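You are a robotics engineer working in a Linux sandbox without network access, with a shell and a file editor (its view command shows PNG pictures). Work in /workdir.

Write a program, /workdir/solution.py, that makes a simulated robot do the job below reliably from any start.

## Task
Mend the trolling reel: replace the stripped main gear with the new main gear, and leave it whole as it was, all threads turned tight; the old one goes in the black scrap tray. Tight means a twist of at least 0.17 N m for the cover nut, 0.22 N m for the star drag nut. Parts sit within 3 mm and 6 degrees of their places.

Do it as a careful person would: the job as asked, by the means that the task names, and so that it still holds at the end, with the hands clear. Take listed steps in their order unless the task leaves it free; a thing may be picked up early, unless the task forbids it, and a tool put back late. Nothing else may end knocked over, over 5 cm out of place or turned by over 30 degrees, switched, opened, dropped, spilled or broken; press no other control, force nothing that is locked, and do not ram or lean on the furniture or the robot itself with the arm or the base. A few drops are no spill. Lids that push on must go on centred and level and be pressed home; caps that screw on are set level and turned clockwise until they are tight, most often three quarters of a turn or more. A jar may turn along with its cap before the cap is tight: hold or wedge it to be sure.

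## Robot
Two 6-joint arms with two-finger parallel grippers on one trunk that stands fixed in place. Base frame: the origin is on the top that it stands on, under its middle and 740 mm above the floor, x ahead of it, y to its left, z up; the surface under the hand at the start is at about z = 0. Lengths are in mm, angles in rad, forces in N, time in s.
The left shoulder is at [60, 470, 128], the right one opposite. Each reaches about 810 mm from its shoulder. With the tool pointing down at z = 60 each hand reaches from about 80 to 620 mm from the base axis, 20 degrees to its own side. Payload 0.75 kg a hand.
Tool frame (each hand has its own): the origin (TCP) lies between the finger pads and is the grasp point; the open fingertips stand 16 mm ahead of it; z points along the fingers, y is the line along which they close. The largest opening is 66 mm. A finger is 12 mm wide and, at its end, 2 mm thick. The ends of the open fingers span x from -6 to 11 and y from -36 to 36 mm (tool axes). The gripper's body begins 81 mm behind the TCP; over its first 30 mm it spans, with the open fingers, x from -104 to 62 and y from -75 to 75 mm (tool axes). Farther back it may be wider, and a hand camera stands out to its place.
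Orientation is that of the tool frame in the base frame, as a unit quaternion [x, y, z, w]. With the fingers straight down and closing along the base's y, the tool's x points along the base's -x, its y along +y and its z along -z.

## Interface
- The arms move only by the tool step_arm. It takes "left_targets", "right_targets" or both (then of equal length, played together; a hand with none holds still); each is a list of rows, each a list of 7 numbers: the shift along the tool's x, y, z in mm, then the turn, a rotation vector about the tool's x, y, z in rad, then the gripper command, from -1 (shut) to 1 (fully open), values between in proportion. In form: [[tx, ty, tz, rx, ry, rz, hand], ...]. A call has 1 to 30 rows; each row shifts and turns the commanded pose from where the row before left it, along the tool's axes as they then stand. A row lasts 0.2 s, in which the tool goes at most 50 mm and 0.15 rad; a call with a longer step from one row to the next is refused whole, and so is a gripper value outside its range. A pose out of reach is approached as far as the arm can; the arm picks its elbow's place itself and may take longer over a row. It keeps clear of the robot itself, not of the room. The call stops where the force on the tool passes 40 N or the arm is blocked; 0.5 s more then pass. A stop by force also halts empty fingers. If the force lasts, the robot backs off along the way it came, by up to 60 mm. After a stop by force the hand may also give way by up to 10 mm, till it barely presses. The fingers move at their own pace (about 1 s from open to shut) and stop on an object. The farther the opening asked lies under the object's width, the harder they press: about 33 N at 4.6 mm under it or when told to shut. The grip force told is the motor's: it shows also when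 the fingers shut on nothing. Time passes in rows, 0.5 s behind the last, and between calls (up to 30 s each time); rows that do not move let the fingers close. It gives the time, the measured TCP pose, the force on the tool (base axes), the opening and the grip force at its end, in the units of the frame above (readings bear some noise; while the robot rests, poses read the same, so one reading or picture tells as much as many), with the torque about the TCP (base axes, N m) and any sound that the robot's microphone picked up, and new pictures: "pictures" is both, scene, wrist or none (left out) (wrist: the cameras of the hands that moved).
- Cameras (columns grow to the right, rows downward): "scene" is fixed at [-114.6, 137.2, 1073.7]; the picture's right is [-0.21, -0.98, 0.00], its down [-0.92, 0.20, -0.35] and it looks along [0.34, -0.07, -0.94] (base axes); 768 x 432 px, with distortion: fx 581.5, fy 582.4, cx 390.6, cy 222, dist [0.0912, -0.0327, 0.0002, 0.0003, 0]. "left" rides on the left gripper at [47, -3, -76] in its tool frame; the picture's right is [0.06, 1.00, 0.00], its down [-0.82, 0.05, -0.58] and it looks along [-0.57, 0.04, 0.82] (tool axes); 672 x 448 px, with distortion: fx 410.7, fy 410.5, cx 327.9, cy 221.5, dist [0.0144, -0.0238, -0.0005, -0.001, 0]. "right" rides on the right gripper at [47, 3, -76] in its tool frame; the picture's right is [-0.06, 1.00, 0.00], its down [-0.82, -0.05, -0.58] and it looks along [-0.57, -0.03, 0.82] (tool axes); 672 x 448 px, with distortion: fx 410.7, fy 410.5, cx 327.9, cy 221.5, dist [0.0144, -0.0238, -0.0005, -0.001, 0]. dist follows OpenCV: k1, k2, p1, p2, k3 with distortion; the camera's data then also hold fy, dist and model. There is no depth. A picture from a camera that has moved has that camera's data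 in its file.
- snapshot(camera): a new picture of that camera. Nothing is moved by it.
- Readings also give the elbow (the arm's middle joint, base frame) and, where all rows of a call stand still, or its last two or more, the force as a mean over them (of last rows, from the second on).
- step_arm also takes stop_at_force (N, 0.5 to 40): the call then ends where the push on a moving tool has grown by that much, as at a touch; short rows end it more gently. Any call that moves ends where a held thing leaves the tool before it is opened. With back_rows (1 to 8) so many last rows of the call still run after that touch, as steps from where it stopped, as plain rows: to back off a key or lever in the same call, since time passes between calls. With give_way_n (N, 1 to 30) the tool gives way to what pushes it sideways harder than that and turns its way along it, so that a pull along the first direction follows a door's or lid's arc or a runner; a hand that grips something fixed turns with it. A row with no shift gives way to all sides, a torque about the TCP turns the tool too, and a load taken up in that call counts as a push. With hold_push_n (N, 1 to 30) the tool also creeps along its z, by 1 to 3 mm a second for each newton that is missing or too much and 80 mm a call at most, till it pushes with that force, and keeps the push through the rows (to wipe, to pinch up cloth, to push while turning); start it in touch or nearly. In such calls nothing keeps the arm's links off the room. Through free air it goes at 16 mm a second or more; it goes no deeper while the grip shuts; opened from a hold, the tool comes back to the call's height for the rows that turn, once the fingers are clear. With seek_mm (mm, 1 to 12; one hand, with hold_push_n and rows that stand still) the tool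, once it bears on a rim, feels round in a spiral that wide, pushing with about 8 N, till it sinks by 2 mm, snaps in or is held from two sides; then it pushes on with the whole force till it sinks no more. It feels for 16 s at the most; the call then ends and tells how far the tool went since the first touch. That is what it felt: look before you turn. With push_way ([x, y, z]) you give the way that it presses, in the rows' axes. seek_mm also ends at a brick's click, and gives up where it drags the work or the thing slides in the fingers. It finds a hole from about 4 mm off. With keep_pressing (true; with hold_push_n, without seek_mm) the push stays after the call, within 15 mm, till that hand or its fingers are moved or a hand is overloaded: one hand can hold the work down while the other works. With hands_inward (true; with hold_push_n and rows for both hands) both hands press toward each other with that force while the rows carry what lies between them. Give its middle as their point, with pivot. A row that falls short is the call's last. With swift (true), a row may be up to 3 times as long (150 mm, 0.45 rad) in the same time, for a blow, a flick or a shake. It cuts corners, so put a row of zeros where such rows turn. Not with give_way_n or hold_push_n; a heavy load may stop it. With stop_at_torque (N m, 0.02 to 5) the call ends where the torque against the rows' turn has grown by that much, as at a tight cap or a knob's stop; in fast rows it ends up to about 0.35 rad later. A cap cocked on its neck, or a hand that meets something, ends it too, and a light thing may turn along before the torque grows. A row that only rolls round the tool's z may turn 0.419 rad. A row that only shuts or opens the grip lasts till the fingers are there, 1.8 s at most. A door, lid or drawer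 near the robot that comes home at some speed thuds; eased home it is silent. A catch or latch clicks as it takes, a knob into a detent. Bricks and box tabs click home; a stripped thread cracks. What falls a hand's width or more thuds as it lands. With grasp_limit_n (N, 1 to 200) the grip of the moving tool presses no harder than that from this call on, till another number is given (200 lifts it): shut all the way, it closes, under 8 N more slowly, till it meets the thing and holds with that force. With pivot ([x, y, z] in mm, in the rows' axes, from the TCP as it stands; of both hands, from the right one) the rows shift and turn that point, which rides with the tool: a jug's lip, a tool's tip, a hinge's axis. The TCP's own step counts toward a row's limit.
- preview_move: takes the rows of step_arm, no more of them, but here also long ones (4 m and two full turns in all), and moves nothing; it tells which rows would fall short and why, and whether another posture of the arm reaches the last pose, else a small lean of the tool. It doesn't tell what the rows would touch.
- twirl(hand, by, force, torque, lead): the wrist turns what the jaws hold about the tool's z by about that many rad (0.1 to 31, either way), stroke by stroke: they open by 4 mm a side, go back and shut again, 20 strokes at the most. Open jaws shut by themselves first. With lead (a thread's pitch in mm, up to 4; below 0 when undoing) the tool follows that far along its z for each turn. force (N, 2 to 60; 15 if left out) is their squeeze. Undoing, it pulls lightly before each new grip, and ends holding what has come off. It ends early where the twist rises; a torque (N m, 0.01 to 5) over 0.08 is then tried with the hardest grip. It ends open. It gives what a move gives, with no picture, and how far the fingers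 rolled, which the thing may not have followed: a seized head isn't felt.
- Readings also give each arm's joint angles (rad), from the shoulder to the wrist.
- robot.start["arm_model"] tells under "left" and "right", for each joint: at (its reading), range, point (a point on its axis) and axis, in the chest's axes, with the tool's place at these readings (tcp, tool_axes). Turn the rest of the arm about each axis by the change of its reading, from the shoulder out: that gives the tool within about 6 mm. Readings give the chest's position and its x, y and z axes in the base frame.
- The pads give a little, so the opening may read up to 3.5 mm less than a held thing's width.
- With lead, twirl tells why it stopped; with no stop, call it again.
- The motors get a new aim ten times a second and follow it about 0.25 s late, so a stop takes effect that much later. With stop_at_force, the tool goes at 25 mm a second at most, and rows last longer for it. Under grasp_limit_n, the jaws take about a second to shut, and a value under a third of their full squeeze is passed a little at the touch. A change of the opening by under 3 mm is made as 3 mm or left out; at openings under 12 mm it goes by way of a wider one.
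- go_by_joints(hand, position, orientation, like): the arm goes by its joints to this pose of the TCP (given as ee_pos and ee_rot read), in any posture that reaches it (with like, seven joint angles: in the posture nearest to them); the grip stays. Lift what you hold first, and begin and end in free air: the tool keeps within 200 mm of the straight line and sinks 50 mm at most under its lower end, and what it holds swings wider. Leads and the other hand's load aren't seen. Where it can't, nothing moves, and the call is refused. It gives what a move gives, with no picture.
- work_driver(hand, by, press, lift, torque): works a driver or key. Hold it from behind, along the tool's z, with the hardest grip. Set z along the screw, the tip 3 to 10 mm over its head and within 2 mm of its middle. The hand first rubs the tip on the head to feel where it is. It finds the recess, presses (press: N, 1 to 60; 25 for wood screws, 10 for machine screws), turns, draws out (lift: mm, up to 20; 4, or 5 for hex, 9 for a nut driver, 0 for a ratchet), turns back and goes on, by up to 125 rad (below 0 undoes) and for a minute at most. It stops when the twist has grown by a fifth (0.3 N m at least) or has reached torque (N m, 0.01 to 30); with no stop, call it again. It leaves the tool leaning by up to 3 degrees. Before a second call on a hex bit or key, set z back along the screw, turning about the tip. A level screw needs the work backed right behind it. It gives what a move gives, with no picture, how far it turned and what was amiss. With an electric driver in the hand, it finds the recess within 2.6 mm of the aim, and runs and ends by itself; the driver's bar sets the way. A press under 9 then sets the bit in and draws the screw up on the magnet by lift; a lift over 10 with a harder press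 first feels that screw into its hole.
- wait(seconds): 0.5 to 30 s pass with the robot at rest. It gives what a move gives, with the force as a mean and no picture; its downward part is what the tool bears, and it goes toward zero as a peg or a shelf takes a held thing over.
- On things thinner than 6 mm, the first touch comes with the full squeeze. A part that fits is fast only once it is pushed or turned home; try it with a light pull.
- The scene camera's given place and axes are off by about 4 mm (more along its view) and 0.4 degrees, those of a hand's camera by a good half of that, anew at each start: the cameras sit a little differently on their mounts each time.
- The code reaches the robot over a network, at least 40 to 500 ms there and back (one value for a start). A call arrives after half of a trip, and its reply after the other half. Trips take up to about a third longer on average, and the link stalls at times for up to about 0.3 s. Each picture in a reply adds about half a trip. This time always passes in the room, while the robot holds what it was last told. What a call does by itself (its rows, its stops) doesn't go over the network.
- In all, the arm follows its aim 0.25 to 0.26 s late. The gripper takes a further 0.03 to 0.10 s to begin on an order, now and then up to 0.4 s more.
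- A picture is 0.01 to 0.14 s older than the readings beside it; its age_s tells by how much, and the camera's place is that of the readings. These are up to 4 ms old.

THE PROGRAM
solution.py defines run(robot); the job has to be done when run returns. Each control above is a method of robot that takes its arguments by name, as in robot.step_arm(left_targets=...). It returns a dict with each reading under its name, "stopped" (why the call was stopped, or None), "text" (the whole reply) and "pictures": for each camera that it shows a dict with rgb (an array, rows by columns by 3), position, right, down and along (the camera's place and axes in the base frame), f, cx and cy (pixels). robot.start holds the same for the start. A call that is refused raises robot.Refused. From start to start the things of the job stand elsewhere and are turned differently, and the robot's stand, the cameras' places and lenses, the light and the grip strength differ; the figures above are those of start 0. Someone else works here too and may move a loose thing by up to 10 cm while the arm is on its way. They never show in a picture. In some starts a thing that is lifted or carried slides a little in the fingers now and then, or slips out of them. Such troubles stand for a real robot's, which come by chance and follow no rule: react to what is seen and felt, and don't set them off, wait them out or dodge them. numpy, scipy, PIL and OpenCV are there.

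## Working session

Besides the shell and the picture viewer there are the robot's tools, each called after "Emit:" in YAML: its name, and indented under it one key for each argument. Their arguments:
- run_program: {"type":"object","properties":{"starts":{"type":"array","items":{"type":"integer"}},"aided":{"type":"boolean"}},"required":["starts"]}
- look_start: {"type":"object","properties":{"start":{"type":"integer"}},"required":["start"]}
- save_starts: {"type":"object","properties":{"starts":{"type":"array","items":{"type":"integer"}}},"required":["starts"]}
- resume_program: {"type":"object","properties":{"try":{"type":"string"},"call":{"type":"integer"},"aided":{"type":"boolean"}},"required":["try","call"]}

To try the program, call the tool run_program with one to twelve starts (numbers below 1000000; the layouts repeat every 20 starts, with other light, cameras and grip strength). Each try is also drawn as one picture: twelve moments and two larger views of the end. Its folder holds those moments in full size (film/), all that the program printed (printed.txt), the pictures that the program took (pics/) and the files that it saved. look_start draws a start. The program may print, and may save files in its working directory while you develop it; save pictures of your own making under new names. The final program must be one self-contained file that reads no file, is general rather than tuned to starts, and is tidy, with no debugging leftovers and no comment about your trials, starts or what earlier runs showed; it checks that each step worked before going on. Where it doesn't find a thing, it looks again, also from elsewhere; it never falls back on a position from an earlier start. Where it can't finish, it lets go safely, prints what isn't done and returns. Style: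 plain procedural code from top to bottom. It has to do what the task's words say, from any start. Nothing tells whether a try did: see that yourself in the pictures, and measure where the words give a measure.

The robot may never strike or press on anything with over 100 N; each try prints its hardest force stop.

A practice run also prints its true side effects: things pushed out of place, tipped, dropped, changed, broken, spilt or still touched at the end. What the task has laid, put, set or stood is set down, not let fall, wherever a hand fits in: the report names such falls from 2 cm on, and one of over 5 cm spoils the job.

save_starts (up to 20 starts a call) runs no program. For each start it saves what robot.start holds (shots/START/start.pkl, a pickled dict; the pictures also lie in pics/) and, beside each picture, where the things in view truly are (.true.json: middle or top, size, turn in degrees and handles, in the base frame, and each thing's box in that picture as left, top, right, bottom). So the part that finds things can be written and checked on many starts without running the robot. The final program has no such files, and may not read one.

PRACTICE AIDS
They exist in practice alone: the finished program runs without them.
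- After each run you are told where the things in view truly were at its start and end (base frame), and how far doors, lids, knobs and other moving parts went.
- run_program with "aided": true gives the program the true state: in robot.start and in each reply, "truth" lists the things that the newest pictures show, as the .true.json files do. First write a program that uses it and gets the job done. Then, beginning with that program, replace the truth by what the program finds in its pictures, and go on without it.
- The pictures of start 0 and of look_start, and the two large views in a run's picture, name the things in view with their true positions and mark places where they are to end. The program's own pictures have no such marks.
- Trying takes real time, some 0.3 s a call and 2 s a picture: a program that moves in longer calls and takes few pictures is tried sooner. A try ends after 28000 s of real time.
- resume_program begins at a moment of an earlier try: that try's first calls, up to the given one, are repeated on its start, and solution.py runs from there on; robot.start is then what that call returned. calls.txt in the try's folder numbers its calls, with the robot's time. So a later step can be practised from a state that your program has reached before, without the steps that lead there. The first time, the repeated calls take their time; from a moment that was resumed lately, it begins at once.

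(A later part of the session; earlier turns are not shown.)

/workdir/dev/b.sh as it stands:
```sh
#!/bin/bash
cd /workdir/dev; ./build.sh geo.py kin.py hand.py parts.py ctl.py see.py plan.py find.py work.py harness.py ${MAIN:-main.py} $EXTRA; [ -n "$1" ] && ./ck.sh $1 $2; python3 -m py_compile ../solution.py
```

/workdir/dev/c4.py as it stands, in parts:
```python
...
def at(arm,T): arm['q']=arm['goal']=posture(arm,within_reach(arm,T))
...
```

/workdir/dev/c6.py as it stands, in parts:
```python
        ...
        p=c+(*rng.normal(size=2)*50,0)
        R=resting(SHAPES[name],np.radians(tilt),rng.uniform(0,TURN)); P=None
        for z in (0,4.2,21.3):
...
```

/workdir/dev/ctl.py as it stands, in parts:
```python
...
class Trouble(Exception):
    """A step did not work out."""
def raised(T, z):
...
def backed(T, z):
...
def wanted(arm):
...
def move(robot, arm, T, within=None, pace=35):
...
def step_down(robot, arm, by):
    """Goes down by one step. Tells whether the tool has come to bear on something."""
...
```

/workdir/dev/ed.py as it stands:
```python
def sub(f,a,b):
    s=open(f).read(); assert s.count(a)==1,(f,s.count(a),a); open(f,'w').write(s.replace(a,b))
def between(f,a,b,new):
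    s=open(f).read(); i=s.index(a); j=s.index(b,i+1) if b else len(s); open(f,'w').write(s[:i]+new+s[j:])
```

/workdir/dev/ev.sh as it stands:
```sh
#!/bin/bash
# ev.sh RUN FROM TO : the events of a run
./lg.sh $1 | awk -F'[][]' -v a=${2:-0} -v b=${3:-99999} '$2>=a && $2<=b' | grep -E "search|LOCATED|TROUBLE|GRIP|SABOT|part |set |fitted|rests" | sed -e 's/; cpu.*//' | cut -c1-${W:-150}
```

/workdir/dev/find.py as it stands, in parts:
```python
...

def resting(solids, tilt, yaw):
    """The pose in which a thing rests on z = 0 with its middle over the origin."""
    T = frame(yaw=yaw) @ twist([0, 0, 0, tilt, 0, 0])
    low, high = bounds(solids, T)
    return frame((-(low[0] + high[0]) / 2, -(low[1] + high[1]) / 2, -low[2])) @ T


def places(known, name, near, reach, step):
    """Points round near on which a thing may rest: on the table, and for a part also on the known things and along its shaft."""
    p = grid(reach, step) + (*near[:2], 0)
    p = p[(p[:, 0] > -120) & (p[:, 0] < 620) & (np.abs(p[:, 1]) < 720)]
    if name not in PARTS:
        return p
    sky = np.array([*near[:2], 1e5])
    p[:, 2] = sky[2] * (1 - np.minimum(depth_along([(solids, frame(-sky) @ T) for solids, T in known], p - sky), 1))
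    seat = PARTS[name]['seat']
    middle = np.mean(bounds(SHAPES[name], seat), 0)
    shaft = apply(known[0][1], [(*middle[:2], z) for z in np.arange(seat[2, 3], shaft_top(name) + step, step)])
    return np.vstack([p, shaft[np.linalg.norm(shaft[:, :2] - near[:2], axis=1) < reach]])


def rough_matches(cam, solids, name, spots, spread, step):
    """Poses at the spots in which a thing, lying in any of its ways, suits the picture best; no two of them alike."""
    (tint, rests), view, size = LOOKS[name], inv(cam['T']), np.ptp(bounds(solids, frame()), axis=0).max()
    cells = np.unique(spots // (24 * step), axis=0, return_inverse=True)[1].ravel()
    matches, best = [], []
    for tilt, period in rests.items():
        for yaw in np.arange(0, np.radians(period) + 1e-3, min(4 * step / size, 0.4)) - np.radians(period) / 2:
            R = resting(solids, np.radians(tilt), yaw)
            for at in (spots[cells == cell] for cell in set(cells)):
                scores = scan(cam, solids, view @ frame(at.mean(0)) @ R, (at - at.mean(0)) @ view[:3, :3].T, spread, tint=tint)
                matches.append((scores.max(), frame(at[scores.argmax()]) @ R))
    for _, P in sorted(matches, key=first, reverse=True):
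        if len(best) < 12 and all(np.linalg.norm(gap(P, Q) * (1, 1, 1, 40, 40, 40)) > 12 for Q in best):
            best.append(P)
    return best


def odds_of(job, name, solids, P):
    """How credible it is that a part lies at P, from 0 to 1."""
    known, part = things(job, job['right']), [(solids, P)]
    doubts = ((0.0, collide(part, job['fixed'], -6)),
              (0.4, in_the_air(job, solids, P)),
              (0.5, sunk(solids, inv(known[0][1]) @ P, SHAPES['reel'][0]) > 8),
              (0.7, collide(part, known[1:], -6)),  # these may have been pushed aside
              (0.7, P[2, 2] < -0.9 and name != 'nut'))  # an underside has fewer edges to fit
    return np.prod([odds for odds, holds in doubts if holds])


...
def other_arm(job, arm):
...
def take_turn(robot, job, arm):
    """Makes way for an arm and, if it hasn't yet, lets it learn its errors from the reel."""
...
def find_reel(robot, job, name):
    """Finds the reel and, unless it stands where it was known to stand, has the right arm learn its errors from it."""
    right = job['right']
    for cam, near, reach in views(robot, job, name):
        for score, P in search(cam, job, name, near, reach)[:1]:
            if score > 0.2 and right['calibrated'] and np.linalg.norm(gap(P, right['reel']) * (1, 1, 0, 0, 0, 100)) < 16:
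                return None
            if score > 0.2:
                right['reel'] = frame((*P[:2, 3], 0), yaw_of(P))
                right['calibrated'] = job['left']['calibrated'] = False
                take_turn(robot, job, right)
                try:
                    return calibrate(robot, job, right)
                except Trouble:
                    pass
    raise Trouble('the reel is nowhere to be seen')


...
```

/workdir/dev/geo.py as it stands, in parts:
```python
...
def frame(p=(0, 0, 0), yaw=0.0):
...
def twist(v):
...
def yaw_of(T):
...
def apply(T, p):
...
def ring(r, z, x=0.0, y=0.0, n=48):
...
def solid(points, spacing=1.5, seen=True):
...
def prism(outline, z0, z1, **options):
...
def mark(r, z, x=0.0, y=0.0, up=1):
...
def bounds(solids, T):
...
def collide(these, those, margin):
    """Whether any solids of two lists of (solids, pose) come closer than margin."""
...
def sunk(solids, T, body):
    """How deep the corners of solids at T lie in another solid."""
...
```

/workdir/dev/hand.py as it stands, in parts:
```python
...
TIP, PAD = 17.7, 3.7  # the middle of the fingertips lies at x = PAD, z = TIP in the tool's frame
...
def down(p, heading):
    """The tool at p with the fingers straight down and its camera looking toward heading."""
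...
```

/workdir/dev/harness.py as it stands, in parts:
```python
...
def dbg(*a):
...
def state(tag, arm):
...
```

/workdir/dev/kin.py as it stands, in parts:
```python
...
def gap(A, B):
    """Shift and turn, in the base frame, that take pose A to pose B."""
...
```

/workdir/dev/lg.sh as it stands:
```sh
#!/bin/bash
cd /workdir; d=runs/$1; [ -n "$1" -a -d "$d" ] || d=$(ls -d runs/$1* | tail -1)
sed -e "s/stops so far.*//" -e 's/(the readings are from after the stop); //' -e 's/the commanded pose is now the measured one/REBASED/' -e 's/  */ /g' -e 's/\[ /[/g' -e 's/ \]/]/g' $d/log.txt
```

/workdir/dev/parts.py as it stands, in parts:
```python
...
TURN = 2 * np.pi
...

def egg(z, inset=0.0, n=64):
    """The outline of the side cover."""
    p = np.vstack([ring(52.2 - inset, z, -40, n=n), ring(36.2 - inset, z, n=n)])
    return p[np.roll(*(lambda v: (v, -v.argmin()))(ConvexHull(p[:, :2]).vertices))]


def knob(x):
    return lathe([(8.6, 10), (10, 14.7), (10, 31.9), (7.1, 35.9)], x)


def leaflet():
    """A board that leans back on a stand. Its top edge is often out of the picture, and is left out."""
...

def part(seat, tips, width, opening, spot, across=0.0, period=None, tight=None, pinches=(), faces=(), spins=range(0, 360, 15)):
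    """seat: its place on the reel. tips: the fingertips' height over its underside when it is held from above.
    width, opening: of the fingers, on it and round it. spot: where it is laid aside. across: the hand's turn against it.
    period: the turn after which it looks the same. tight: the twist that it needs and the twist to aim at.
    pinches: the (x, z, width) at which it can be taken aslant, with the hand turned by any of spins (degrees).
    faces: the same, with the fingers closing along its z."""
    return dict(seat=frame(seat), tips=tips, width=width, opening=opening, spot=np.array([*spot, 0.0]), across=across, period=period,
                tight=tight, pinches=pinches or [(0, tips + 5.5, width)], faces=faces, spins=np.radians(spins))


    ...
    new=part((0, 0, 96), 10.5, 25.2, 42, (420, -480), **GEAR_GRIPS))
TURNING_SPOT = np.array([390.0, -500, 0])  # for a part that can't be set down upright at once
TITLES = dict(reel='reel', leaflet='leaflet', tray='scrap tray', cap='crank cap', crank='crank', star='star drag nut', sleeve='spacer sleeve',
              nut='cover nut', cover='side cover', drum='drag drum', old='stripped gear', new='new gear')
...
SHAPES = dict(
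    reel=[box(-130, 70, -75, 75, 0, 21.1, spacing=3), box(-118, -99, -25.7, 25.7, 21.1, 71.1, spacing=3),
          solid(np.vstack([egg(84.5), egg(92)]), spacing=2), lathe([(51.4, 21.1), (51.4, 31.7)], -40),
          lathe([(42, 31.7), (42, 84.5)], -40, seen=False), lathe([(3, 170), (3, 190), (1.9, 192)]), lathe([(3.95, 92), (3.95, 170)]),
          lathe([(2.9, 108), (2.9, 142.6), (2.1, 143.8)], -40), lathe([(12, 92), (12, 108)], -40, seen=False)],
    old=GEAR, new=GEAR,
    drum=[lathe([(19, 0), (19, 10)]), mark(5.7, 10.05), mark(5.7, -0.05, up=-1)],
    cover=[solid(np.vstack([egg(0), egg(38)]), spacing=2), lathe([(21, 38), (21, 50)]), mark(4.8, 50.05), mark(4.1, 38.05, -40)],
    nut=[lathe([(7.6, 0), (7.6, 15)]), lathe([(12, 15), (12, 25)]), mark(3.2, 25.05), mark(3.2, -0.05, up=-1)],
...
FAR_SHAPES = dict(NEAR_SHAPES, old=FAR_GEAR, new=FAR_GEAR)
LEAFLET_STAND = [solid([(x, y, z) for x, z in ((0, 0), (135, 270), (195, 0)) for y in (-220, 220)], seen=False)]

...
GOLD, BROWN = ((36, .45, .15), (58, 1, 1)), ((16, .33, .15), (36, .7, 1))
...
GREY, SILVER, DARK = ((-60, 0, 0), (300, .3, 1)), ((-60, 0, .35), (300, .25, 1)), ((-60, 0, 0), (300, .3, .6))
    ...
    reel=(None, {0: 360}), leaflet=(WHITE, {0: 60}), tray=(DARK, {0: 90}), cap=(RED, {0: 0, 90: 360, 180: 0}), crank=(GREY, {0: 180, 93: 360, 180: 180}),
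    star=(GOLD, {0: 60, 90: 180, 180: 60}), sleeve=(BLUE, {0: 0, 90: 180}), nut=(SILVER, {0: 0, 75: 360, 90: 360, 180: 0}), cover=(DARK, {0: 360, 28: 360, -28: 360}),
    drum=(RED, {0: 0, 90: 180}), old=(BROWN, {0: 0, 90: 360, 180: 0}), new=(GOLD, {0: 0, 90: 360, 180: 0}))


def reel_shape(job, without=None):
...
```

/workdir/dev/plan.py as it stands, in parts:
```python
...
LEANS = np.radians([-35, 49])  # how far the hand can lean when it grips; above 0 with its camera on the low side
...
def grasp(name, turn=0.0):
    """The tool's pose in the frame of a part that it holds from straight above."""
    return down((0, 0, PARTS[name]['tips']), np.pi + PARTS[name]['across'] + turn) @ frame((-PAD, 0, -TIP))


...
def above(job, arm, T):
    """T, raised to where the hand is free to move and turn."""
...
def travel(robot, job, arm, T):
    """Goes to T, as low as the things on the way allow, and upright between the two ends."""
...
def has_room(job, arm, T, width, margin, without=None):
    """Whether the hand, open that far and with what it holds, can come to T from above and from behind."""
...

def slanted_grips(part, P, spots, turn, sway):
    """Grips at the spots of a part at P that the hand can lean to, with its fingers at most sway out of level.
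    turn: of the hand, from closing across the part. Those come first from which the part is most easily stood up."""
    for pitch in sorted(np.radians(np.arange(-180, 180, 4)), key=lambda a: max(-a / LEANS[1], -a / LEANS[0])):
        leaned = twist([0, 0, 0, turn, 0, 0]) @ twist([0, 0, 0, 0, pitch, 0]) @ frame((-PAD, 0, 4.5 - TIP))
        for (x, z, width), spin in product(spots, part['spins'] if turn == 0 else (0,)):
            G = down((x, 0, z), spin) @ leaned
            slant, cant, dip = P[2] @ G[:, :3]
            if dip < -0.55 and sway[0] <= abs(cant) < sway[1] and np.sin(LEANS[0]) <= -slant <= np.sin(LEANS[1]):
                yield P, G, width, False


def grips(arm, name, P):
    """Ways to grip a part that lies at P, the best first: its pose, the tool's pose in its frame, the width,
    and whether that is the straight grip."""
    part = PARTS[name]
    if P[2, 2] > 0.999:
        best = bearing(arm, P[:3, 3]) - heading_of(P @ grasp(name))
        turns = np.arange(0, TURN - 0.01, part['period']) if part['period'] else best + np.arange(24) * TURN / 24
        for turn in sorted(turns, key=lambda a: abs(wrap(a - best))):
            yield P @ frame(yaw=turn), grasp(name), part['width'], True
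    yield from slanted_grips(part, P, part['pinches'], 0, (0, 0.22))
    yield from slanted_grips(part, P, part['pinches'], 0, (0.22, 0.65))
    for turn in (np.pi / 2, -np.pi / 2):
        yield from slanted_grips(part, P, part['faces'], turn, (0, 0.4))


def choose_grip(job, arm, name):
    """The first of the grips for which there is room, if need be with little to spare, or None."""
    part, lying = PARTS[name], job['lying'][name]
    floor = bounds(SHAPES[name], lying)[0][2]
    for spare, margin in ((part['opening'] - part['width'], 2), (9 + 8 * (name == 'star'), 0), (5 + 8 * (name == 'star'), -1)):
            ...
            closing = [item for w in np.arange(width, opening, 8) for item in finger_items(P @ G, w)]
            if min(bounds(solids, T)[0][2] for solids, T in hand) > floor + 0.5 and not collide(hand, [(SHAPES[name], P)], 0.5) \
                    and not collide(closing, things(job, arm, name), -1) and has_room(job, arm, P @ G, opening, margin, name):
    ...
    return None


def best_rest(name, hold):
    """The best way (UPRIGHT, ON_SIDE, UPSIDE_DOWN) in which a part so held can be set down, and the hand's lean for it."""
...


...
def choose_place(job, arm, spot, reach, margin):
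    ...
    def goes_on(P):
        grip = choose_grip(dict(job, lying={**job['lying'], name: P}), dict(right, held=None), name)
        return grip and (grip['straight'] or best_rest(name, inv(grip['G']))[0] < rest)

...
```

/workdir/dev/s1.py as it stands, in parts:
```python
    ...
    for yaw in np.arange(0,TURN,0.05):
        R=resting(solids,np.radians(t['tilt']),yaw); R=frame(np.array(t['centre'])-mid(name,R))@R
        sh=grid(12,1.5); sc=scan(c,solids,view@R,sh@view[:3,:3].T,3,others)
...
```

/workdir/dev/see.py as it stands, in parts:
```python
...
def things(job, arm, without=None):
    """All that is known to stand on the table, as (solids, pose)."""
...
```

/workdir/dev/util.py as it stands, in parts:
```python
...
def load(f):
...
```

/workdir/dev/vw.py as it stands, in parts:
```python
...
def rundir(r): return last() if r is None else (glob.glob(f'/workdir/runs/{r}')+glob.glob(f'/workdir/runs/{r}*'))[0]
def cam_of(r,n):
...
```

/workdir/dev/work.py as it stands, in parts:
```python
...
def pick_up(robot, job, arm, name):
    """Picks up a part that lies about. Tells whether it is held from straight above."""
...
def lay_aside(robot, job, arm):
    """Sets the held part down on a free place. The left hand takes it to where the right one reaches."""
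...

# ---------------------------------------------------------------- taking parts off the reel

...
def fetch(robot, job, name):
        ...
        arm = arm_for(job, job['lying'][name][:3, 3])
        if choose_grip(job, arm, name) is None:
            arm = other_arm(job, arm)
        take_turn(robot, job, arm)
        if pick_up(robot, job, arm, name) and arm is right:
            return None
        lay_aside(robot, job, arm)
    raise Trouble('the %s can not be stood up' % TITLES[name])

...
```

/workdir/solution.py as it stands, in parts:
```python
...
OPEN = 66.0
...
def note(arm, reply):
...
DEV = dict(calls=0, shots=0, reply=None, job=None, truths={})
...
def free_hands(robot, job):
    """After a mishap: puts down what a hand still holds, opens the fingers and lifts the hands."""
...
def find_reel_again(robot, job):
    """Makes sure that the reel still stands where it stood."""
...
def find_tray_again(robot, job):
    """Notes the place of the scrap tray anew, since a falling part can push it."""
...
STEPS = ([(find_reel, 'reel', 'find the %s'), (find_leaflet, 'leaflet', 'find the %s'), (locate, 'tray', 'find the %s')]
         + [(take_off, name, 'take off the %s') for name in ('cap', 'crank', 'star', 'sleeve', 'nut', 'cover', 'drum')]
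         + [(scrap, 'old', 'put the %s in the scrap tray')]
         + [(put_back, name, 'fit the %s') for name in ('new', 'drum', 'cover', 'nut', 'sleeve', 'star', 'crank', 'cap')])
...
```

```bash
cd /workdir/dev; export OMP_NUM_THREADS=1; python3 - <<'E'
from ed import *
between('parts.py', 'def egg(z,', 'def knob(x):', '''def egg(z, inset=0.0, n=64):
    return np.vstack([ring(52.2 - inset, z, -40, n=n), ring(36.2 - inset, z, n=n)])


def cover_wall():
    """The side cover's wall, in convex pieces."""
    outer, inner = egg(0, 0, 24)[:, :2], egg(0, 3, 24)[:, :2]
    return [prism([*outer[ends], *inner[ends]], 0, 38, seen=False) for ends in ConvexHull(outer).simplices]


''')
between('parts.py', 'def part(seat', 'TURNING_SPOT', '''def across(spots, spins=range(0, 360, 15)):
    """Pinches (pose, width) across a part at each (x, z, width), with the hand turned by any of spins (degrees)."""
    return [(down((x, 0, z), np.radians(spin)), width) for (x, z, width), spin in product(spots, spins)]


def along(spots):
    """Pinches with the fingers closing along a part's z."""
    return [(down((x, 0, z), 0) @ twist([0, 0, 0, s * np.pi / 2, 0, 0]), width) for s, (x, z, width) in product((1, -1), spots)]


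def part(seat, tips, width, opening, spot, turn=0.0, period=None, tight=None, pinches=(), faces=()):
    """seat: its place on the reel. tips: the fingertips' height over its underside when it is held from above.
    width, opening: of the fingers, on it and round it. spot: where it is laid aside. turn: of the hand against it.
    period: the turn after which it looks the same. tight: the twist that it needs and the twist to aim at.
    pinches: where it can be taken aslant. faces: where it can be taken if those fail."""
    return dict(seat=frame(seat), tips=tips, width=width, opening=opening, spot=np.array([*spot, 0.0]), turn=turn, period=period,
                tight=tight, pinches=pinches or across([(0, tips + 5.5, width)]), faces=faces)


FLAT = 0.412  # the angle of the side cover's two flat sides
WALL_PINCHES = [(frame(yaw=-s * FLAT) @ down((-18, s * 34.7, 9), spin), 3) for s, spin in product((1, -1), (0, np.pi))]
GEAR_GRIPS = dict(pinches=across([(0, 15, 25.2), (0, 4, 54)]), faces=along([(19, 4, 8), (-19, 4, 8)]))
PARTS = dict(
    cap=part((0, 0, 180), 3.5, 17.6, 34, (240, -550), faces=along([(0, 9, 17.5)])),
    crank=part((0, 0, 170), 2, 21, 38, (285, -625), period=np.pi, faces=along([(14, 5.2, 8.7), (-14, 5.2, 8.7)]),
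               pinches=across([(0, 5.2, 21), (46.5, 24, 19), (-46.5, 24, 19)], range(0, 360, 90))),
    star=part((0, 0, 158), 3, 37, 66, (270, -465), period=np.pi / 3, tight=(0.22, 0.40),
              pinches=across([(0, 3.5, 55), (0, 8.5, 55)], range(30, 360, 60))),
    sleeve=part((0, 0, 142), 3.5, 16.4, 34, (290, -550), faces=along([(0, 8, 15.5)])),
    nut=part((-40, 0, 130), 15.5, 22.6, 33, (340, -550), tight=(0.17, 0.30),
             pinches=across([(0, 20.5, 22.6), (0, 6, 13.8)]), faces=along([(0, 12.5, 24.5)])),
    cover=part((0, 0, 92), 41, 41, 53, (445, -590), turn=-np.pi / 2, period=TURN, faces=WALL_PINCHES),
    drum=part((0, 0, 114), 2.5, 36.6, 54, (345, -465), faces=along([(0, 5, 9.5)])),
    old=part((0, 0, 96), 10.5, 25.2, 42, (420, -480), **GEAR_GRIPS),
    new=part((0, 0, 96), 10.5, 25.2, 42, (420, -480), **GEAR_GRIPS))
''')
sub('parts.py', '''mark(4.8, 50.05), mark(4.1, 38.05, -40)],''', '''mark(4.8, 50.05), mark(4.1, 38.05, -40),
           dict(solid(np.vstack([egg(-0.05, 3), egg(1, 3)]), spacing=2), planes=None)],''')
sub('parts.py', '''LEAFLET_STAND =''', '''HOLLOW_SHAPES = dict(SHAPES, cover=cover_wall() + [solid(np.vstack([egg(35), egg(38)]), seen=False), SHAPES['cover'][1]])
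LEAFLET_STAND =''')
sub('parts.py', '''cover=(DARK, {0: 360, 28: 360, -28: 360}),''', '''cover=(DARK, dict.fromkeys((0, 28, -28, 90, -90, 170), 360)),''')
sub('parts.py', '''new=(GOLD, {0: 0, 90: 360, 180: 0}))
''', '''new=(GOLD, {0: 0, 90: 360, 180: 0}))
ROLLS = {('cover', 90): FLAT, ('cover', -90): FLAT, ('cover', 170): np.pi / 2}  # about its own z, before it is tilted
''')
sub('plan.py', "PARTS[name]['across']", "PARTS[name]['turn']")
between('plan.py', 'def slanted_grips', 'def grips(', '''def slanted_grips(P, pinches, sway):
    """Grips at the pinches of a part at P that the hand can lean to, with its fingers at most sway out of level.
    Those come first from which the part is most easily stood up."""
    for pitch in sorted(np.radians(np.arange(-180, 180, 4)), key=lambda a: max(-a / LEANS[1], -a / LEANS[0])):
        leaned = twist([0, 0, 0, 0, pitch, 0]) @ frame((-PAD, 0, 4.5 - TIP))
        for pinch, width in pinches:
            G = pinch @ leaned
            slant, cant, dip = P[2] @ G[:, :3]
            if dip < -0.55 and sway[0] <= abs(cant) < sway[1] and np.sin(LEANS[0]) <= -slant <= np.sin(LEANS[1]):
                yield P, G, width, False


''')
between('plan.py', "    yield from slanted_grips(part, P, part['pinches'], 0, (0, 0.22))", 'def choose_grip', '''    yield from slanted_grips(P, part['pinches'], (0, 0.22))
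    yield from slanted_grips(P, part['pinches'], (0.22, 0.65))
    yield from slanted_grips(P, part['faces'], (0, 0.4))


''')
sub('plan.py', "not collide(hand, [(SHAPES[name], P)], 0.5)", "not collide(hand, [(HOLLOW_SHAPES[name], P)], 0.5)")
between('find.py', 'def resting', 'def places', '''def resting(name, solids, tilt, yaw):
    """The pose in which a thing, tilted by that many degrees, rests on z = 0 with its middle over the origin."""
    T = frame(yaw=yaw) @ twist([0, 0, 0, np.radians(tilt), 0, 0]) @ frame(yaw=ROLLS.get((name, tilt), 0))
    low, high = bounds(solids, T)
    return frame((-(low[0] + high[0]) / 2, -(low[1] + high[1]) / 2, -low[2])) @ T


''')
sub('find.py', "R = resting(solids, np.radians(tilt), yaw)", "R = resting(name, solids, tilt, yaw)")
sub('find.py', "P[2, 2] < -0.9 and name != 'nut'))", "P[2, 2] < -0.9 and name not in ('nut', 'cover')))")
for f in ('c5.py','c6.py'): sub(f,'resting(SHAPES[name],np.radians(tilt),','resting(name,SHAPES[name],tilt,')
sub('s1.py',"resting(solids,np.radians(t['tilt']),yaw)","resting(name,solids,t['tilt'],yaw)")
E
python3 - <<'E'
from c4 import *
from find import resting
for t in (90,-90,170):
    R=resting('cover',SHAPES['cover'],t,0); print(t,np.round(bounds(SHAPES['cover'],R),1).tolist(), apply(R,[(-24,0,30),(0,0,50)]).round(1).tolist())
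for F,w in WALL_PINCHES: print(F[:3,3].round(1),F[:3,1].round(2), sunk([dict(points=F[None,:3,3])],frame(),SHAPES['cover'][0]))
E
```

```text
90 [[-62.5, -25.0, 0.0], [62.5, 25.1, 104.4]] [[4.3, -5.0, 58.6], [26.3, -25.0, 68.2]]
-90 [[-62.5, -25.1, 0.0], [62.5, 25.1, 104.4]] [[4.3, 5.0, 45.8], [26.3, 25.0, 36.2]]
170 [[-52.2, -66.5, 0.0], [52.2, 66.5, 59.7]] [[0.0, -5.8, 19.7], [0.0, -33.0, 4.2]]
[-2.6 39.   9. ] [0.4  0.92 0.  ] 1.4835646766213202
[-2.6 39.   9. ] [-0.4  -0.92  0.  ] 1.4835646766213202
[ -2.6 -39.    9. ] [-0.4   0.92  0.  ] 1.4835646766213202
[ -2.6 -39.    9. ] [ 0.4  -0.92  0.  ] 1.4835646766213202
```

```bash
cd /workdir/dev; export OMP_NUM_THREADS=1; python3 - <<'E'
from ed import *
sub('parts.py', "('cover', 90): FLAT", "('cover', 90): -FLAT")
E
for s in 134 135 138; do ./lg.sh 037_start$s | grep -n 'SABOTAGE cover'; done; W=120 ./ev.sh 037_start134 780 830 | head -12;  W=120 ./ev.sh 037_start135 950 1000 | head -10; W=120 ./ev.sh 037_start138 420 470 | head -12; timeout 300 python3 c5.py 3 24 cover
```

```text
537:[803] SABOTAGE cover [306.3, -269.8, 265.0]
627:[984] SABOTAGE cover [214.2, -47.3, 262.9]
316:[427] SABOTAGE cover [266.7, -281.2, 262.8]
[780] rests drum 1.1
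[787] fitted drum 0.84 [-0.03 0.46 0.28 -0.2 0.57 -0.]
[787] GRIP right cover True lean -0.0 53
[790] part cover 0.84 [2.08 -0.93 -0.92 0. 0. 0.12] [435.07 -616.5 -2.63]
[794] part cover 0.81 [-0.41 -0.04 1.33 0. 0. -0.06] [434.66 -616.54 -1.31]
[803] SABOTAGE cover [306.3, -269.8, 265.0]
[803] TROUBLE the side cover has slipped from the fingers [308.71 -273.52 266.34]
[820] search cover 0.28 [414. -340. 6.] 7; 0.27 [412. -340. 12.] 11; 0.27 [412. -340. 12.] 11
[822] search cover 0.26 [409. -333. -6.] 10; 0.26 [409. -333. -7.] 10; 0.24 [408. -330. -9.] 14
[824] search cover 0.24 [429. -337. 7.] 31; 0.24 [424. -334. 14.] 30; 0.23 [429. -337. 7.] 31
[826] search cover 0.25 [413. -336. 0.] 8; 0.25 [425. -338. 14.] 30; 0.22 [411. -333. -4.] 10
[829] search cover 0.07 [210. -203. 1.] 6; 0.07 [208. -196. -2.] 11; 0.06 [207. -196. -3.] 12
[961] rests drum 1.1
[968] fitted drum 0.82 [-0.29 -0.41 -0. 0.2 0.41 0.]
[968] GRIP right cover True lean -0.0 53
[971] part cover 0.83 [0.54 0.05 -0.2 0. 0. -0.12] [432.62 -614.67 -0.64]
[974] part cover 0.82 [-0.01 -0.55 0.65 0. 0. 0.16] [432.61 -615.22 0.]
[984] SABOTAGE cover [214.2, -47.3, 262.9]
[984] TROUBLE the side cover has slipped from the fingers [220.8 -50.91 264.55]
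[420] fitted cover 0.82 [-0.39 -0.43 0.06 0.22 0.52 -1.06]
[427] SABOTAGE cover [266.7, -281.2, 262.8]
[427] TROUBLE the side cover has slipped from the fingers [267.91 -262.55 266.66]
[444] search cover 0.26 [359. -83. 8.] 8; 0.24 [358. -85. 11.] 9; 0.24 [358. -84. 10.] 9
[447] search cover 0.19 [343. -84. 17.] 28; 0.18 [344. -81. 13.] 27; 0.18 [344. -81. 13.] 27
[451] search cover 0.20 [362. -91. 1.] 2; 0.19 [362. -91. 3.] 3; 0.19 [363. -91. 3.] 4
[455] search cover 0.22 [358. -84. 2.] 5; 0.21 [358. -84. 2.] 5; 0.21 [360. -84. 2.] 7
[458] search cover 0.26 [369. -98. 31.] 18; 0.19 [304. -89. -1.] 8; 0.18 [301. -92. -2.] 7
[460] search cover 0.00 [121. -418. 3.] 5; 0.00 [151. -417. 27.] 34; 0.00 [114. -413. 3.] 6
[463] search cover 0.00 [141. -485. 25.] 29; 0.00 [144. -435. 24.] 32; 0.00 [154. -447. 24.] 24
[466] search cover 0.32 [356. -97. 1.] 4; 0.32 [355. -95. 2.] 5; 0.29 [353. -102. 26.] 23
[468] search cover 0.06 [604. -616. 26.] 52; 0.01 [581. -613. 34.] 40; 0.01 [597. -614. 26.] 27
16 cover 0 reel [48. -5. 21.] [213. -87.  21.] ok r-16 >0 r0 1s
4 cover -28 way [345. 132.  25.] [ 302. -358.   25.] ok r-26 >0 r0 0s
15 cover 170 park [451. 488.  53.] [ 479. -621.   53.] ok r-30 >90 r-33 >0 r0 0s
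5 cover 0 park [469. 333.   0.] [ 402. -615.    0.] ok r0 0s
4 cover -28 reel [-109. -120.   25.] [ 83. 112.  25.] ok r20 >0 r0 1s
15 cover 170 park [468. 485.  53.] [ 469. -636.   53.] ok r-30 >90 r-33 >0 r0 0s
5 cover -90 way [258. 168.  36.] [ 277. -378.   36.] ok r-33 >0 r0 0s
7 cover 28 way [207.  41.  25.] [ 275. -211.   25.] ok r23 >0 r0 0s
14 cover -28 way [388. 144.  25.] [ 421. -450.   25.] ok r-26 >0 r0 0s
9 cover 0 park [544. 285.   0.] [ 428. -543.    0.] ok r0 0s
7 cover 90 reel [-201.   33.   36.] [162. 181.  36.] noplace l17 3s
[('park', 'ok', 0, 4), ('park', 'ok', 1, 2), ('park', 'ok', 2, 2), ('reel', 'noplace', 0, 1), ('reel', 'ok', 1, 4), ('way', 'ok', 1, 11)]
```

```bash
cd /workdir/dev; export OMP_NUM_THREADS=1; time python3 s5.py 037_start134:820 037_start134:822 037_start138:444 037_start138:447 037_start133:$(./lg.sh 037_start133 | grep -m1 'search cover' | tr -d '[' | cut -d']' -f1) 037_start135:$(./lg.sh 037_start135 | grep -m1 'search cover' | tr -d '[' | cut -d']' -f1) 2>&1 | cut -c1-330
```

```text
037_start134:820 [409.0, -306.0, 24.0] -85.0 170 [221.0, -284.0, 15.0] [ 220.49 -284.96   -2.93] 0.55 [ 408. -309.   28.] [ 0.17  0.02 -0.99]; 0.55 [ 408. -309.   28.] [ 0.17  0.02 -0.99]; 0.54 [ 408. -309.   28.] [ 0.17  0.02 -0.99]; 0.49 [ 409. -309.   28.] [ 0.16  0.02 -0.99];
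037_start134:822 [409.0, -306.0, 24.0] -85.0 170 [221.0, -284.0, 15.0] [ 220.49 -284.96   -2.93] 0.54 [ 407. -308.   28.] [ 0.17  0.02 -0.99]; 0.54 [ 407. -308.   28.] [ 0.17  0.02 -0.99]; 0.53 [ 407. -308.   28.] [ 0.17  0.02 -0.99]; 0.50 [ 407. -308.   29.] [ 0.18  0.02 -0.98];
037_start138:444 [332.0, -120.0, 24.0] 51.0 170 [189.0, -275.0, 15.0] [ 199.32 -268.17   -3.21] 0.51 [ 334. -112.   29.] [ 0.18 -0.   -0.98]; 0.51 [ 335. -112.   29.] [ 0.19 -0.   -0.98]; 0.51 [ 334. -112.   29.] [ 0.19 -0.   -0.98]; 0.51 [ 334. -112.   29.] [ 0.18 -0.   -0.98];
037_start138:447 [332.0, -120.0, 24.0] 51.0 170 [189.0, -275.0, 15.0] [ 199.32 -268.17   -3.21] 0.39 [ 335. -114.   29.] [ 0.16 -0.01 -0.99]; 0.38 [ 335. -114.   30.] [ 0.16 -0.01 -0.99]; 0.36 [ 335. -114.   29.] [ 0.16 -0.02 -0.99]; 0.35 [ 335. -114.   29.] [ 0.16 -0.02 -0.99];
037_start133:958 [289.0, -300.0, 25.0] -92.0 0 [150.0, -253.0, 15.0] [ 148.93 -251.6    -1.17] 0.46 [ 291. -301.   23.] [-0.02  0.01  1.  ]; 0.43 [ 290. -301.   23.] [-0.03  0.04  1.  ]; 0.43 [ 292. -300.   21.] [-0.03  0.05  1.  ]; 0.41 [ 292. -300.   20.] [-0.04  0.07  1.  ];
037_start135:1001 [408.0, -221.0, 24.0] 169.0 170 [213.0, -231.0, 15.0] [ 212.59 -231.21   -2.57] 0.20 [157. 173.  53.] [-0.41  0.91 -0.07]; 0.20 [159. 164.  55.] [-0.64  0.77 -0.05]; 0.19 [154. 174.  53.] [-0.41 -0.91  0.05]; 0.18 [163. 185.  56.] [-0.54 -0.83 -0.1 ];
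real	3m0.743s
user	2m58.011s
sys	0m0.270s
```

View /workdir/v/a.png

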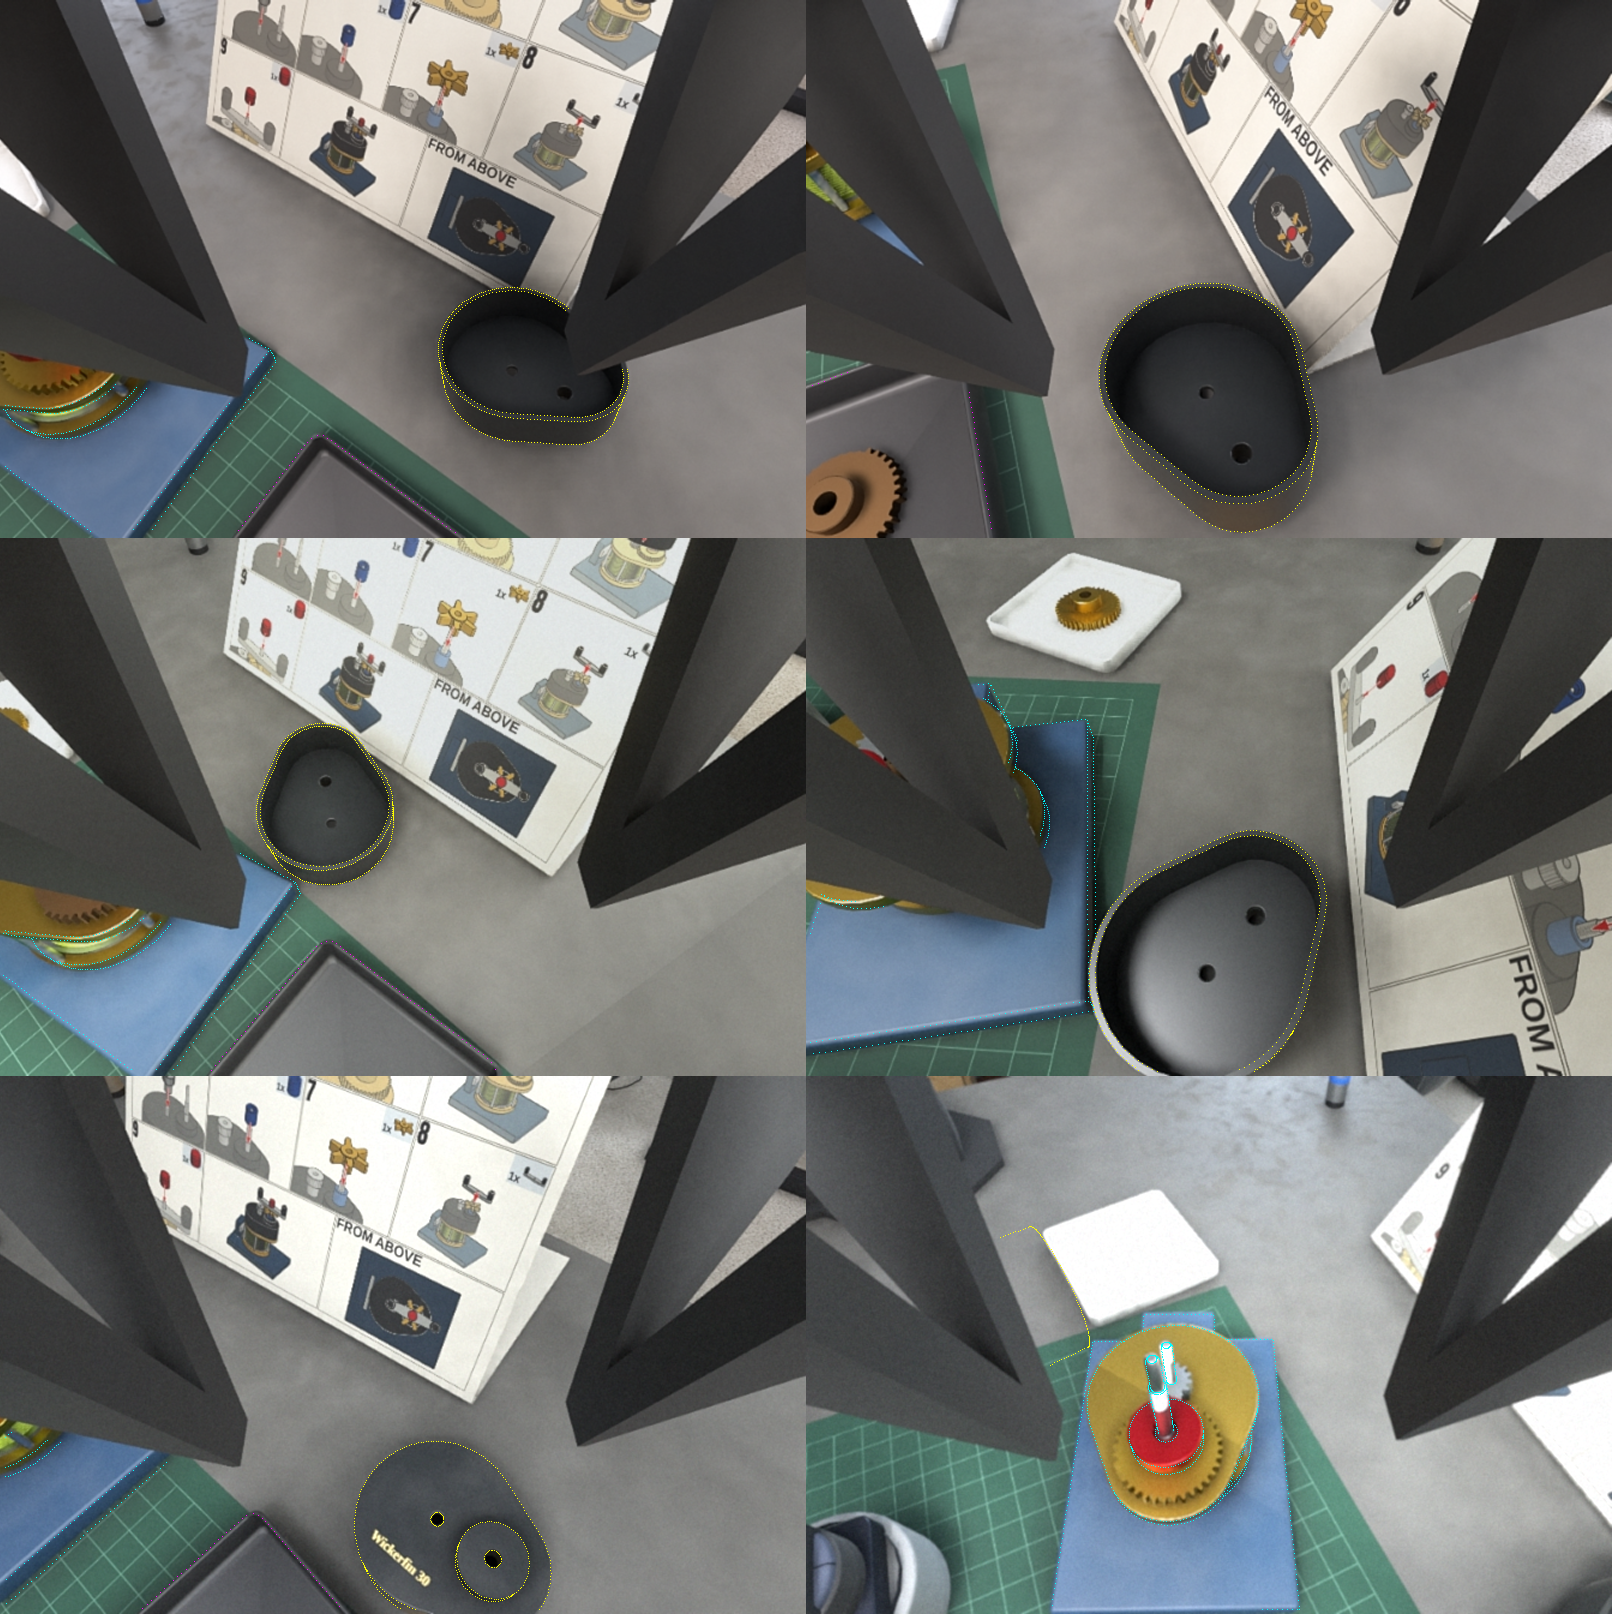

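```bash
cd /workdir/dev; export OMP_NUM_THREADS=1; python3 - <<'E'
from ed import *
sub('plan.py', '''def best_rest(name, hold):''', '''def with_lying(job, name, P):
    return dict(job, lying={**job['lying'], name: P})


def ways_out(job, arm, name):
    """The directions and lengths in which a part can slide out of a tight spot to where it can be gripped."""
    others = things(job, arm, name) + job['fixed']
    for yaw in np.arange(16) * TURN / 16:
        for length in range(15, 121, 15):
            P = frame(yaw=yaw) @ frame((length, 0, 0), -yaw) @ job['lying'][name]
            if collide([(SHAPES[name], raised(P, 4))], others, -2):
                break
            if length > 15 and not collide([(SHAPES[name], raised(P, 15))], others, 8) and choose_grip(with_lying(job, name, P), arm, name):
                yield yaw, length
                break


def choose_sweep(job, arm, name):
    """The tool's pose with the shut fingers behind a part in a tight spot, or as nearly so as there is room, and where
    it ends up on sweeping the part out. Or None."""
    ways = sorted(ways_out(job, arm, name), key=itemgetter(1))
    for overlap, (yaw, length) in product(range(-5, 16, 4), ways):
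        low, high = bounds(SHAPES[name], frame(yaw=-yaw) @ job['lying'][name])
        behind = frame(yaw=yaw) @ frame((low[0] + overlap, (low[1] + high[1]) / 2, low[2] + 5))
        for lean, cant, side in product((0, 0.4, -0.4, 0.8), (0, 0.4), (1, -1)):
            G = twist([0, 0, 0, 0, cant, 0]) @ down((0, 0, 0), side * np.pi / 2) @ twist([0, 0, 0, 0, -lean, 0]) @ frame((-PAD, 0, -TIP))
            poses = [behind @ frame((x, 0, 0)) @ G for x in np.linspace(0, length + 5, 4)]
            if all(has_room(job, arm, T, 0, 0, name) for T in poses):
                return poses[0], poses[-1]
    return None


def best_rest(name, hold):''')
sub('plan.py', "choose_grip(dict(job, lying={**job['lying'], name: P}), dict(right, held=None), name)", "choose_grip(with_lying(job, name, P), dict(right, held=None), name)")
sub('work.py', '''# ---------------------------------------------------------------- taking parts off the reel''', '''def sweep_out(robot, job, arm, name):
    """Draws a part that can't be gripped where it lies into the open with the shut fingers."""
    sweep = choose_sweep(job, arm, name)
    if sweep is None:
        raise Trouble('the %s lies where the hands can not get at it' % TITLES[name])
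    T, shift = sweep[0], gap(*sweep)[:3]
    low, high = bounds(SHAPES[name], job['lying'][name])
    dbg('SWEEP', name, (low + high) / 2, apply(T, (PAD, 0, TIP)), T[:3, 2], shift)  #D
    arm['grip'] = 0
    travel(robot, job, arm, backed(T, 55))
    move(robot, arm, raised(T, high[2] - low[2]), 1.5, 10)
    while wanted(arm)[2, 3] > T[2, 3] + 1 and not step_down(robot, arm, 2.5):
        pass
    job['last'][name] = (low + high + shift) / 2
    del job['lying'][name]
    move(robot, arm, frame(shift) @ wanted(arm), pace=3)
    state('swept', arm)  #D
    move(robot, arm, backed(wanted(arm), 45), pace=10)


# ---------------------------------------------------------------- taking parts off the reel''')
sub('work.py', '''        if choose_grip(job, arm, name) is None:
            arm = other_arm(job, arm)
        take_turn(robot, job, arm)
        if pick_up(robot, job, arm, name) and arm is right:
            return None
        lay_aside(robot, job, arm)
''', '''        able = next((hand for hand in (arm, other_arm(job, arm)) if choose_grip(job, hand, name)), None)
        take_turn(robot, job, able or arm)
        if able is None:
            sweep_out(robot, job, arm, name)
        elif pick_up(robot, job, able, name) and able is right:
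            return None
        else:
            lay_aside(robot, job, able)
''')
sub('find.py', "right['reel'] = frame((*P[:2, 3], 0), yaw_of(P))", "right['reel'] = job['left']['reel'] = frame((*P[:2, 3], 0), yaw_of(P))")
E
cat > c7.py <<'E'
from vw import *
import ctl,time; ctl.dbg=lambda *a:None
from plan import *
for a in sys.argv[1:]:
    r,n=a.split(':'); job,_,tr=pickle.load(open(sorted(glob.glob(rundir(r)+'/ck_*'))[-1],'rb'))
    d=cam_of(r,n); name,T=d['cam']['show'][0]; P=d['cam']['T']@T
    job['on']={k:v for k,v in d['on'].items() if k!='reel'}; job['lying']=dict(d['lying'],**{name:P}); t=time.time()
    print(a,name,np.mean(bounds(SHAPES[name],P),0).round(),P[:3,2].round(2),[(round(np.degrees(y)),l) for y,l in ways_out(job,job['right'],name)])
    s=choose_sweep(job,job['right'],name); print(s and (apply(s[0],(PAD,0,TIP)).round(1),s[0][:3,2].round(2),gap(*s)[:3].round()),time.time()-t)
E
grep -H "no room to take" ../runs/03[2-7]*/log.txt | cut -c1-120 | awk -F: '!s[$1]++'; python3 c7.py 037_start137:540
```

```text
../runs/032_start10/log.txt:[209] TROUBLE the hand has no room to take the crank [ 298.16 -469.44  299.01]
../runs/032_start7/log.txt:[981] TROUBLE the hand has no room to take the cover nut [ 299.4  -468.81  295.41]
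../runs/034_start116/log.txt:[56] TROUBLE the hand has no room to take the crank cap [ 299.66 -468.63  295.97]
../runs/034_start117/log.txt:[412] TROUBLE the hand has no room to take the spacer sleeve [ 300.   -470.33  296.01]
../runs/034_start118/log.txt:[60] TROUBLE the hand has no room to take the crank cap [ 298.25 -470.14  298.39]
../runs/034_start119/log.txt:[594] TROUBLE the hand has no room to take the spacer sleeve [ 299.06 -471.22  296.41]
../runs/035_start123/log.txt:[98] TROUBLE the hand has no room to take the crank [ 299.76 -469.19  296.47]
../runs/036_start131/log.txt:[548] TROUBLE the hand has no room to take the cover nut [ 298.23 -469.72  295.66]
../runs/037_start137/log.txt:[540] TROUBLE the hand has no room to take the cover nut [ 237.35 -253.36   69.26]
037_start137:540 nut [ 225. -291.   17.] [-0.89 -0.33  0.31] [(22, 45), (45, 30), (68, 30), (90, 30)]
(array([ 217.8, -294. ,    9.2]), array([ 0.02, -0.53, -0.85]), array([25., 25.,  0.])) 1.0095219612121582
```

```bash
cd /workdir/dev; export OMP_NUM_THREADS=1; for a in 032_start10:209 032_start7:981 034_start116:56 034_start117:412 034_start118:60 034_start119:594 035_start123:98 036_start131:548; do r=${a%:*}; n=${a#*:}; c=$(ls ../runs/$r/cam_*.pkl | sed 's/.*cam_//; s/.pkl//' | sort -n | awk -v n=$n '$1+0<=n' | tail -1); ./lg.sh $r | grep -E "^\[$((10#$c))\] (LOCATED|part)" | cut -c1-160; done; W=170 ./ev.sh 036_start131 520 550 | tail -8; sed -n '1,3p;538,543p' ../runs/037_start137/calls.txt | cut -c1-150; ls ../runs/037_start137/ck_* ../runs/036_start131/ck_* ../runs/037_start134/ck_* ../runs/037_start135/ck_* ../runs/037_start138/ck_* | awk -F/ '{a[$3]=$4} END{for(k in a)print k,a[k]}'
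```

```text
[209] LOCATED crank [201.38 -161.74 21.57] [-0.01 -0.95 -0.32] truth ([124.0, -273.0, 22.0], 9.0, 180)
[978] LOCATED nut [215.5 -129.78 6.33] [-0.61 0.74 0.28] truth ([206.0, -120.0, 11.0], 44.0, 74)
[592] LOCATED sleeve [138.98 -145.7 8.78] [-0.01 -1. 0.] truth ([148.0, -179.0, 47.0], 102.0, 180)
[533] search nut 0.29 [235. -87. 12.] 90; 0.29 [233. -87. 12.] 90; 0.19 [195. -86. 12.] 89
[536] search nut 0.41 [234. -84. 11.] 98; 0.28 [213. -120. 11.] 88; 0.18 [248. -113. 11.] 78
[536] LOCATED nut [233.72 -83.64 10.74] [-0.53 -0.84 -0.14] truth ([219.0, -95.0, 12.0], -32.0, 90)
[548] TROUBLE the hand has no room to take the cover nut [298.23 -469.72 295.66]
1 3.5 s step_arm
2 6.5 s step_arm
3 6.6 s snapshot
538 1105.0 s step_arm
539 1106.2 s step_arm
540 1106.3 s snapshot
541 1109.0 s go_by_joints
542 1109.8 s go_by_joints
543 1110.6 s step_arm
036_start131 ck_0344.pkl
037_start134 ck_0787.pkl
037_start135 ck_0968.pkl
037_start137 ck_0201.pkl
037_start138 ck_0414.pkl
```

```bash
cd /workdir/dev; export OMP_NUM_THREADS=1; python3 c7.py 036_start131:536; cat > rs.py <<'E'
# resumes after a loss: the last checkpoint's state, without the lost part
_resumed = resumed
def resumed(robot):
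    job = _resumed(robot); name, at, DEV['calls'] = LOST
    job['on'].pop(name, None); job['lying'].pop(name, None); job['last'][name] = np.array(at, float)
    for arm in (job['left'], job['right']):
        note(arm, robot.start); arm['aim'], arm['goal'], arm['held'], arm['grip'] = arm['read'], arm['q'], None, OPEN
    free_hands(robot, job); find_reel_again(robot, job); find_tray_again(robot, job)
    del STEPS[job['done'] + MORE:]
    return job
MORE = 1
E
cat > rb.sh <<'E'
#!/bin/bash
# rb.sh RUN NAME X Y CALL [MORE]
cd /workdir/dev; EXTRA=rs.py ./b.sh $1 $((10#$(ls ../runs/$1/ck_* | tail -1 | sed 's/.*ck_//; s/.pkl//'))); echo "LOST = ('$2', ($3, $4, 20), $5); MORE = ${6:-1}" >> ../solution.py
E
chmod +x rb.sh; ./rb.sh 037_start137 nut 230 -280 540; tail -c 200 ../solution.py
```

```text
036_start131:536 nut [225. -95.   8.] [-0.53 -0.84 -0.14] [(0, 60), (180, 105)]
None 1.5345542430877686
MMVgIcKscVtGL9rjBZNl1ExrGup5geFKLVcU961ckKra3g5MOloWEa7hnRNjV1L5oS9Etfu4z4jrahZgqeTx9s83pQX264UFrsUPM/kYthZ+ZUShl0Mwuj1z0RWeKXA34VXihVIdqWkzDC4/hecB0h4'
LOST = ('nut', (230, -280, 20), 540); MORE = 1
```

Emit:
resume_program:
  try: "037_start137"
  call: 540
  aided: true

```text
start 137: the program crashed; ended at 1106 s after 0 calls; force stops 0; side effects: none; picture: runs/038_start137/film.png
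truly, at the start (base frame, mm): trolling reel middle [233.0, 27.0, 96.0], turned -91.0 degrees; new main gear middle [257.0, 236.0, 13.0], turned -74.0 degrees; side cover middle [233.0, 25.0, 117.0], turned -91.0 degrees; spacer sleeve middle [232.0, -3.0, 150.0], turned -91.0 degrees; reel crank middle [232.0, -3.0, 187.0], turned -91.0 degrees; cover nut middle [233.0, 37.0, 142.0], turned -91.0 degrees; star drag nut middle [232.0, -3.0, 164.0], turned -91.0 degrees; crank cap middle [232.0, -3.0, 189.0], turned -91.0 degrees; black scrap tray top [260.0, -224.0, 4.0], turned -89.0 degrees; black scrap tray middle [260.0, -224.0, 15.0], turned -89.0 degrees; gear change leaflet middle [550.0, -71.0, 133.0], turned -88.0 degrees; white spares tray middle [257.0, 236.0, 8.0], turned -74.0 degrees
truly, at the end (base frame, mm): trolling reel middle [233.0, 27.0, 96.0], turned -91.0 degrees; new main gear middle [257.0, 236.0, 13.0], turned -74.0 degrees; side cover middle [233.0, 25.0, 117.0], turned -91.0 degrees; spacer sleeve middle [294.0, -549.0, 8.0], turned 163.0 degrees; reel crank middle [293.0, -624.0, 18.0], turned 147.0 degrees; cover nut middle [230.0, -287.0, 15.0], turned -69.0 degrees; star drag nut middle [276.0, -476.0, 6.0], turned 178.0 degrees; crank cap middle [245.0, -548.0, 9.0], turned 156.0 degrees; black scrap tray top [263.0, -234.0, 4.0], turned -86.0 degrees; black scrap tray middle [263.0, -234.0, 15.0], turned -86.0 degrees; gear change leaflet middle [550.0, -71.0, 133.0], turned -88.0 degrees; white spares tray middle [257.0, 236.0, 8.0], turned -74.0 degrees; decoy motor middle [580.0, 390.0, 27.0], turned 102.0 degrees; wing board middle [140.0, -400.0, -314.0], turned -90.0 degrees; decoy tail middle [35.0, -342.0, -287.0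], turned -90.0 degrees; drake head middle [35.0, -469.0, -278.0], turned -90.0 degrees
Traceback (most recent call last):
  File "solution.py", line 1899, in run
    left, right = new_arm(robot, 'left'), new_arm(robot, 'right')
                  ~~~~~~~^^^^^^^^^^^^^^^
  File "solution.py", line 543, in new_arm
    cam = dict(robot.start['pictures'][side])
               ~~~~~~~~~~~~~~~~~~~~~~~^^^^^^
KeyError: 'left'
```

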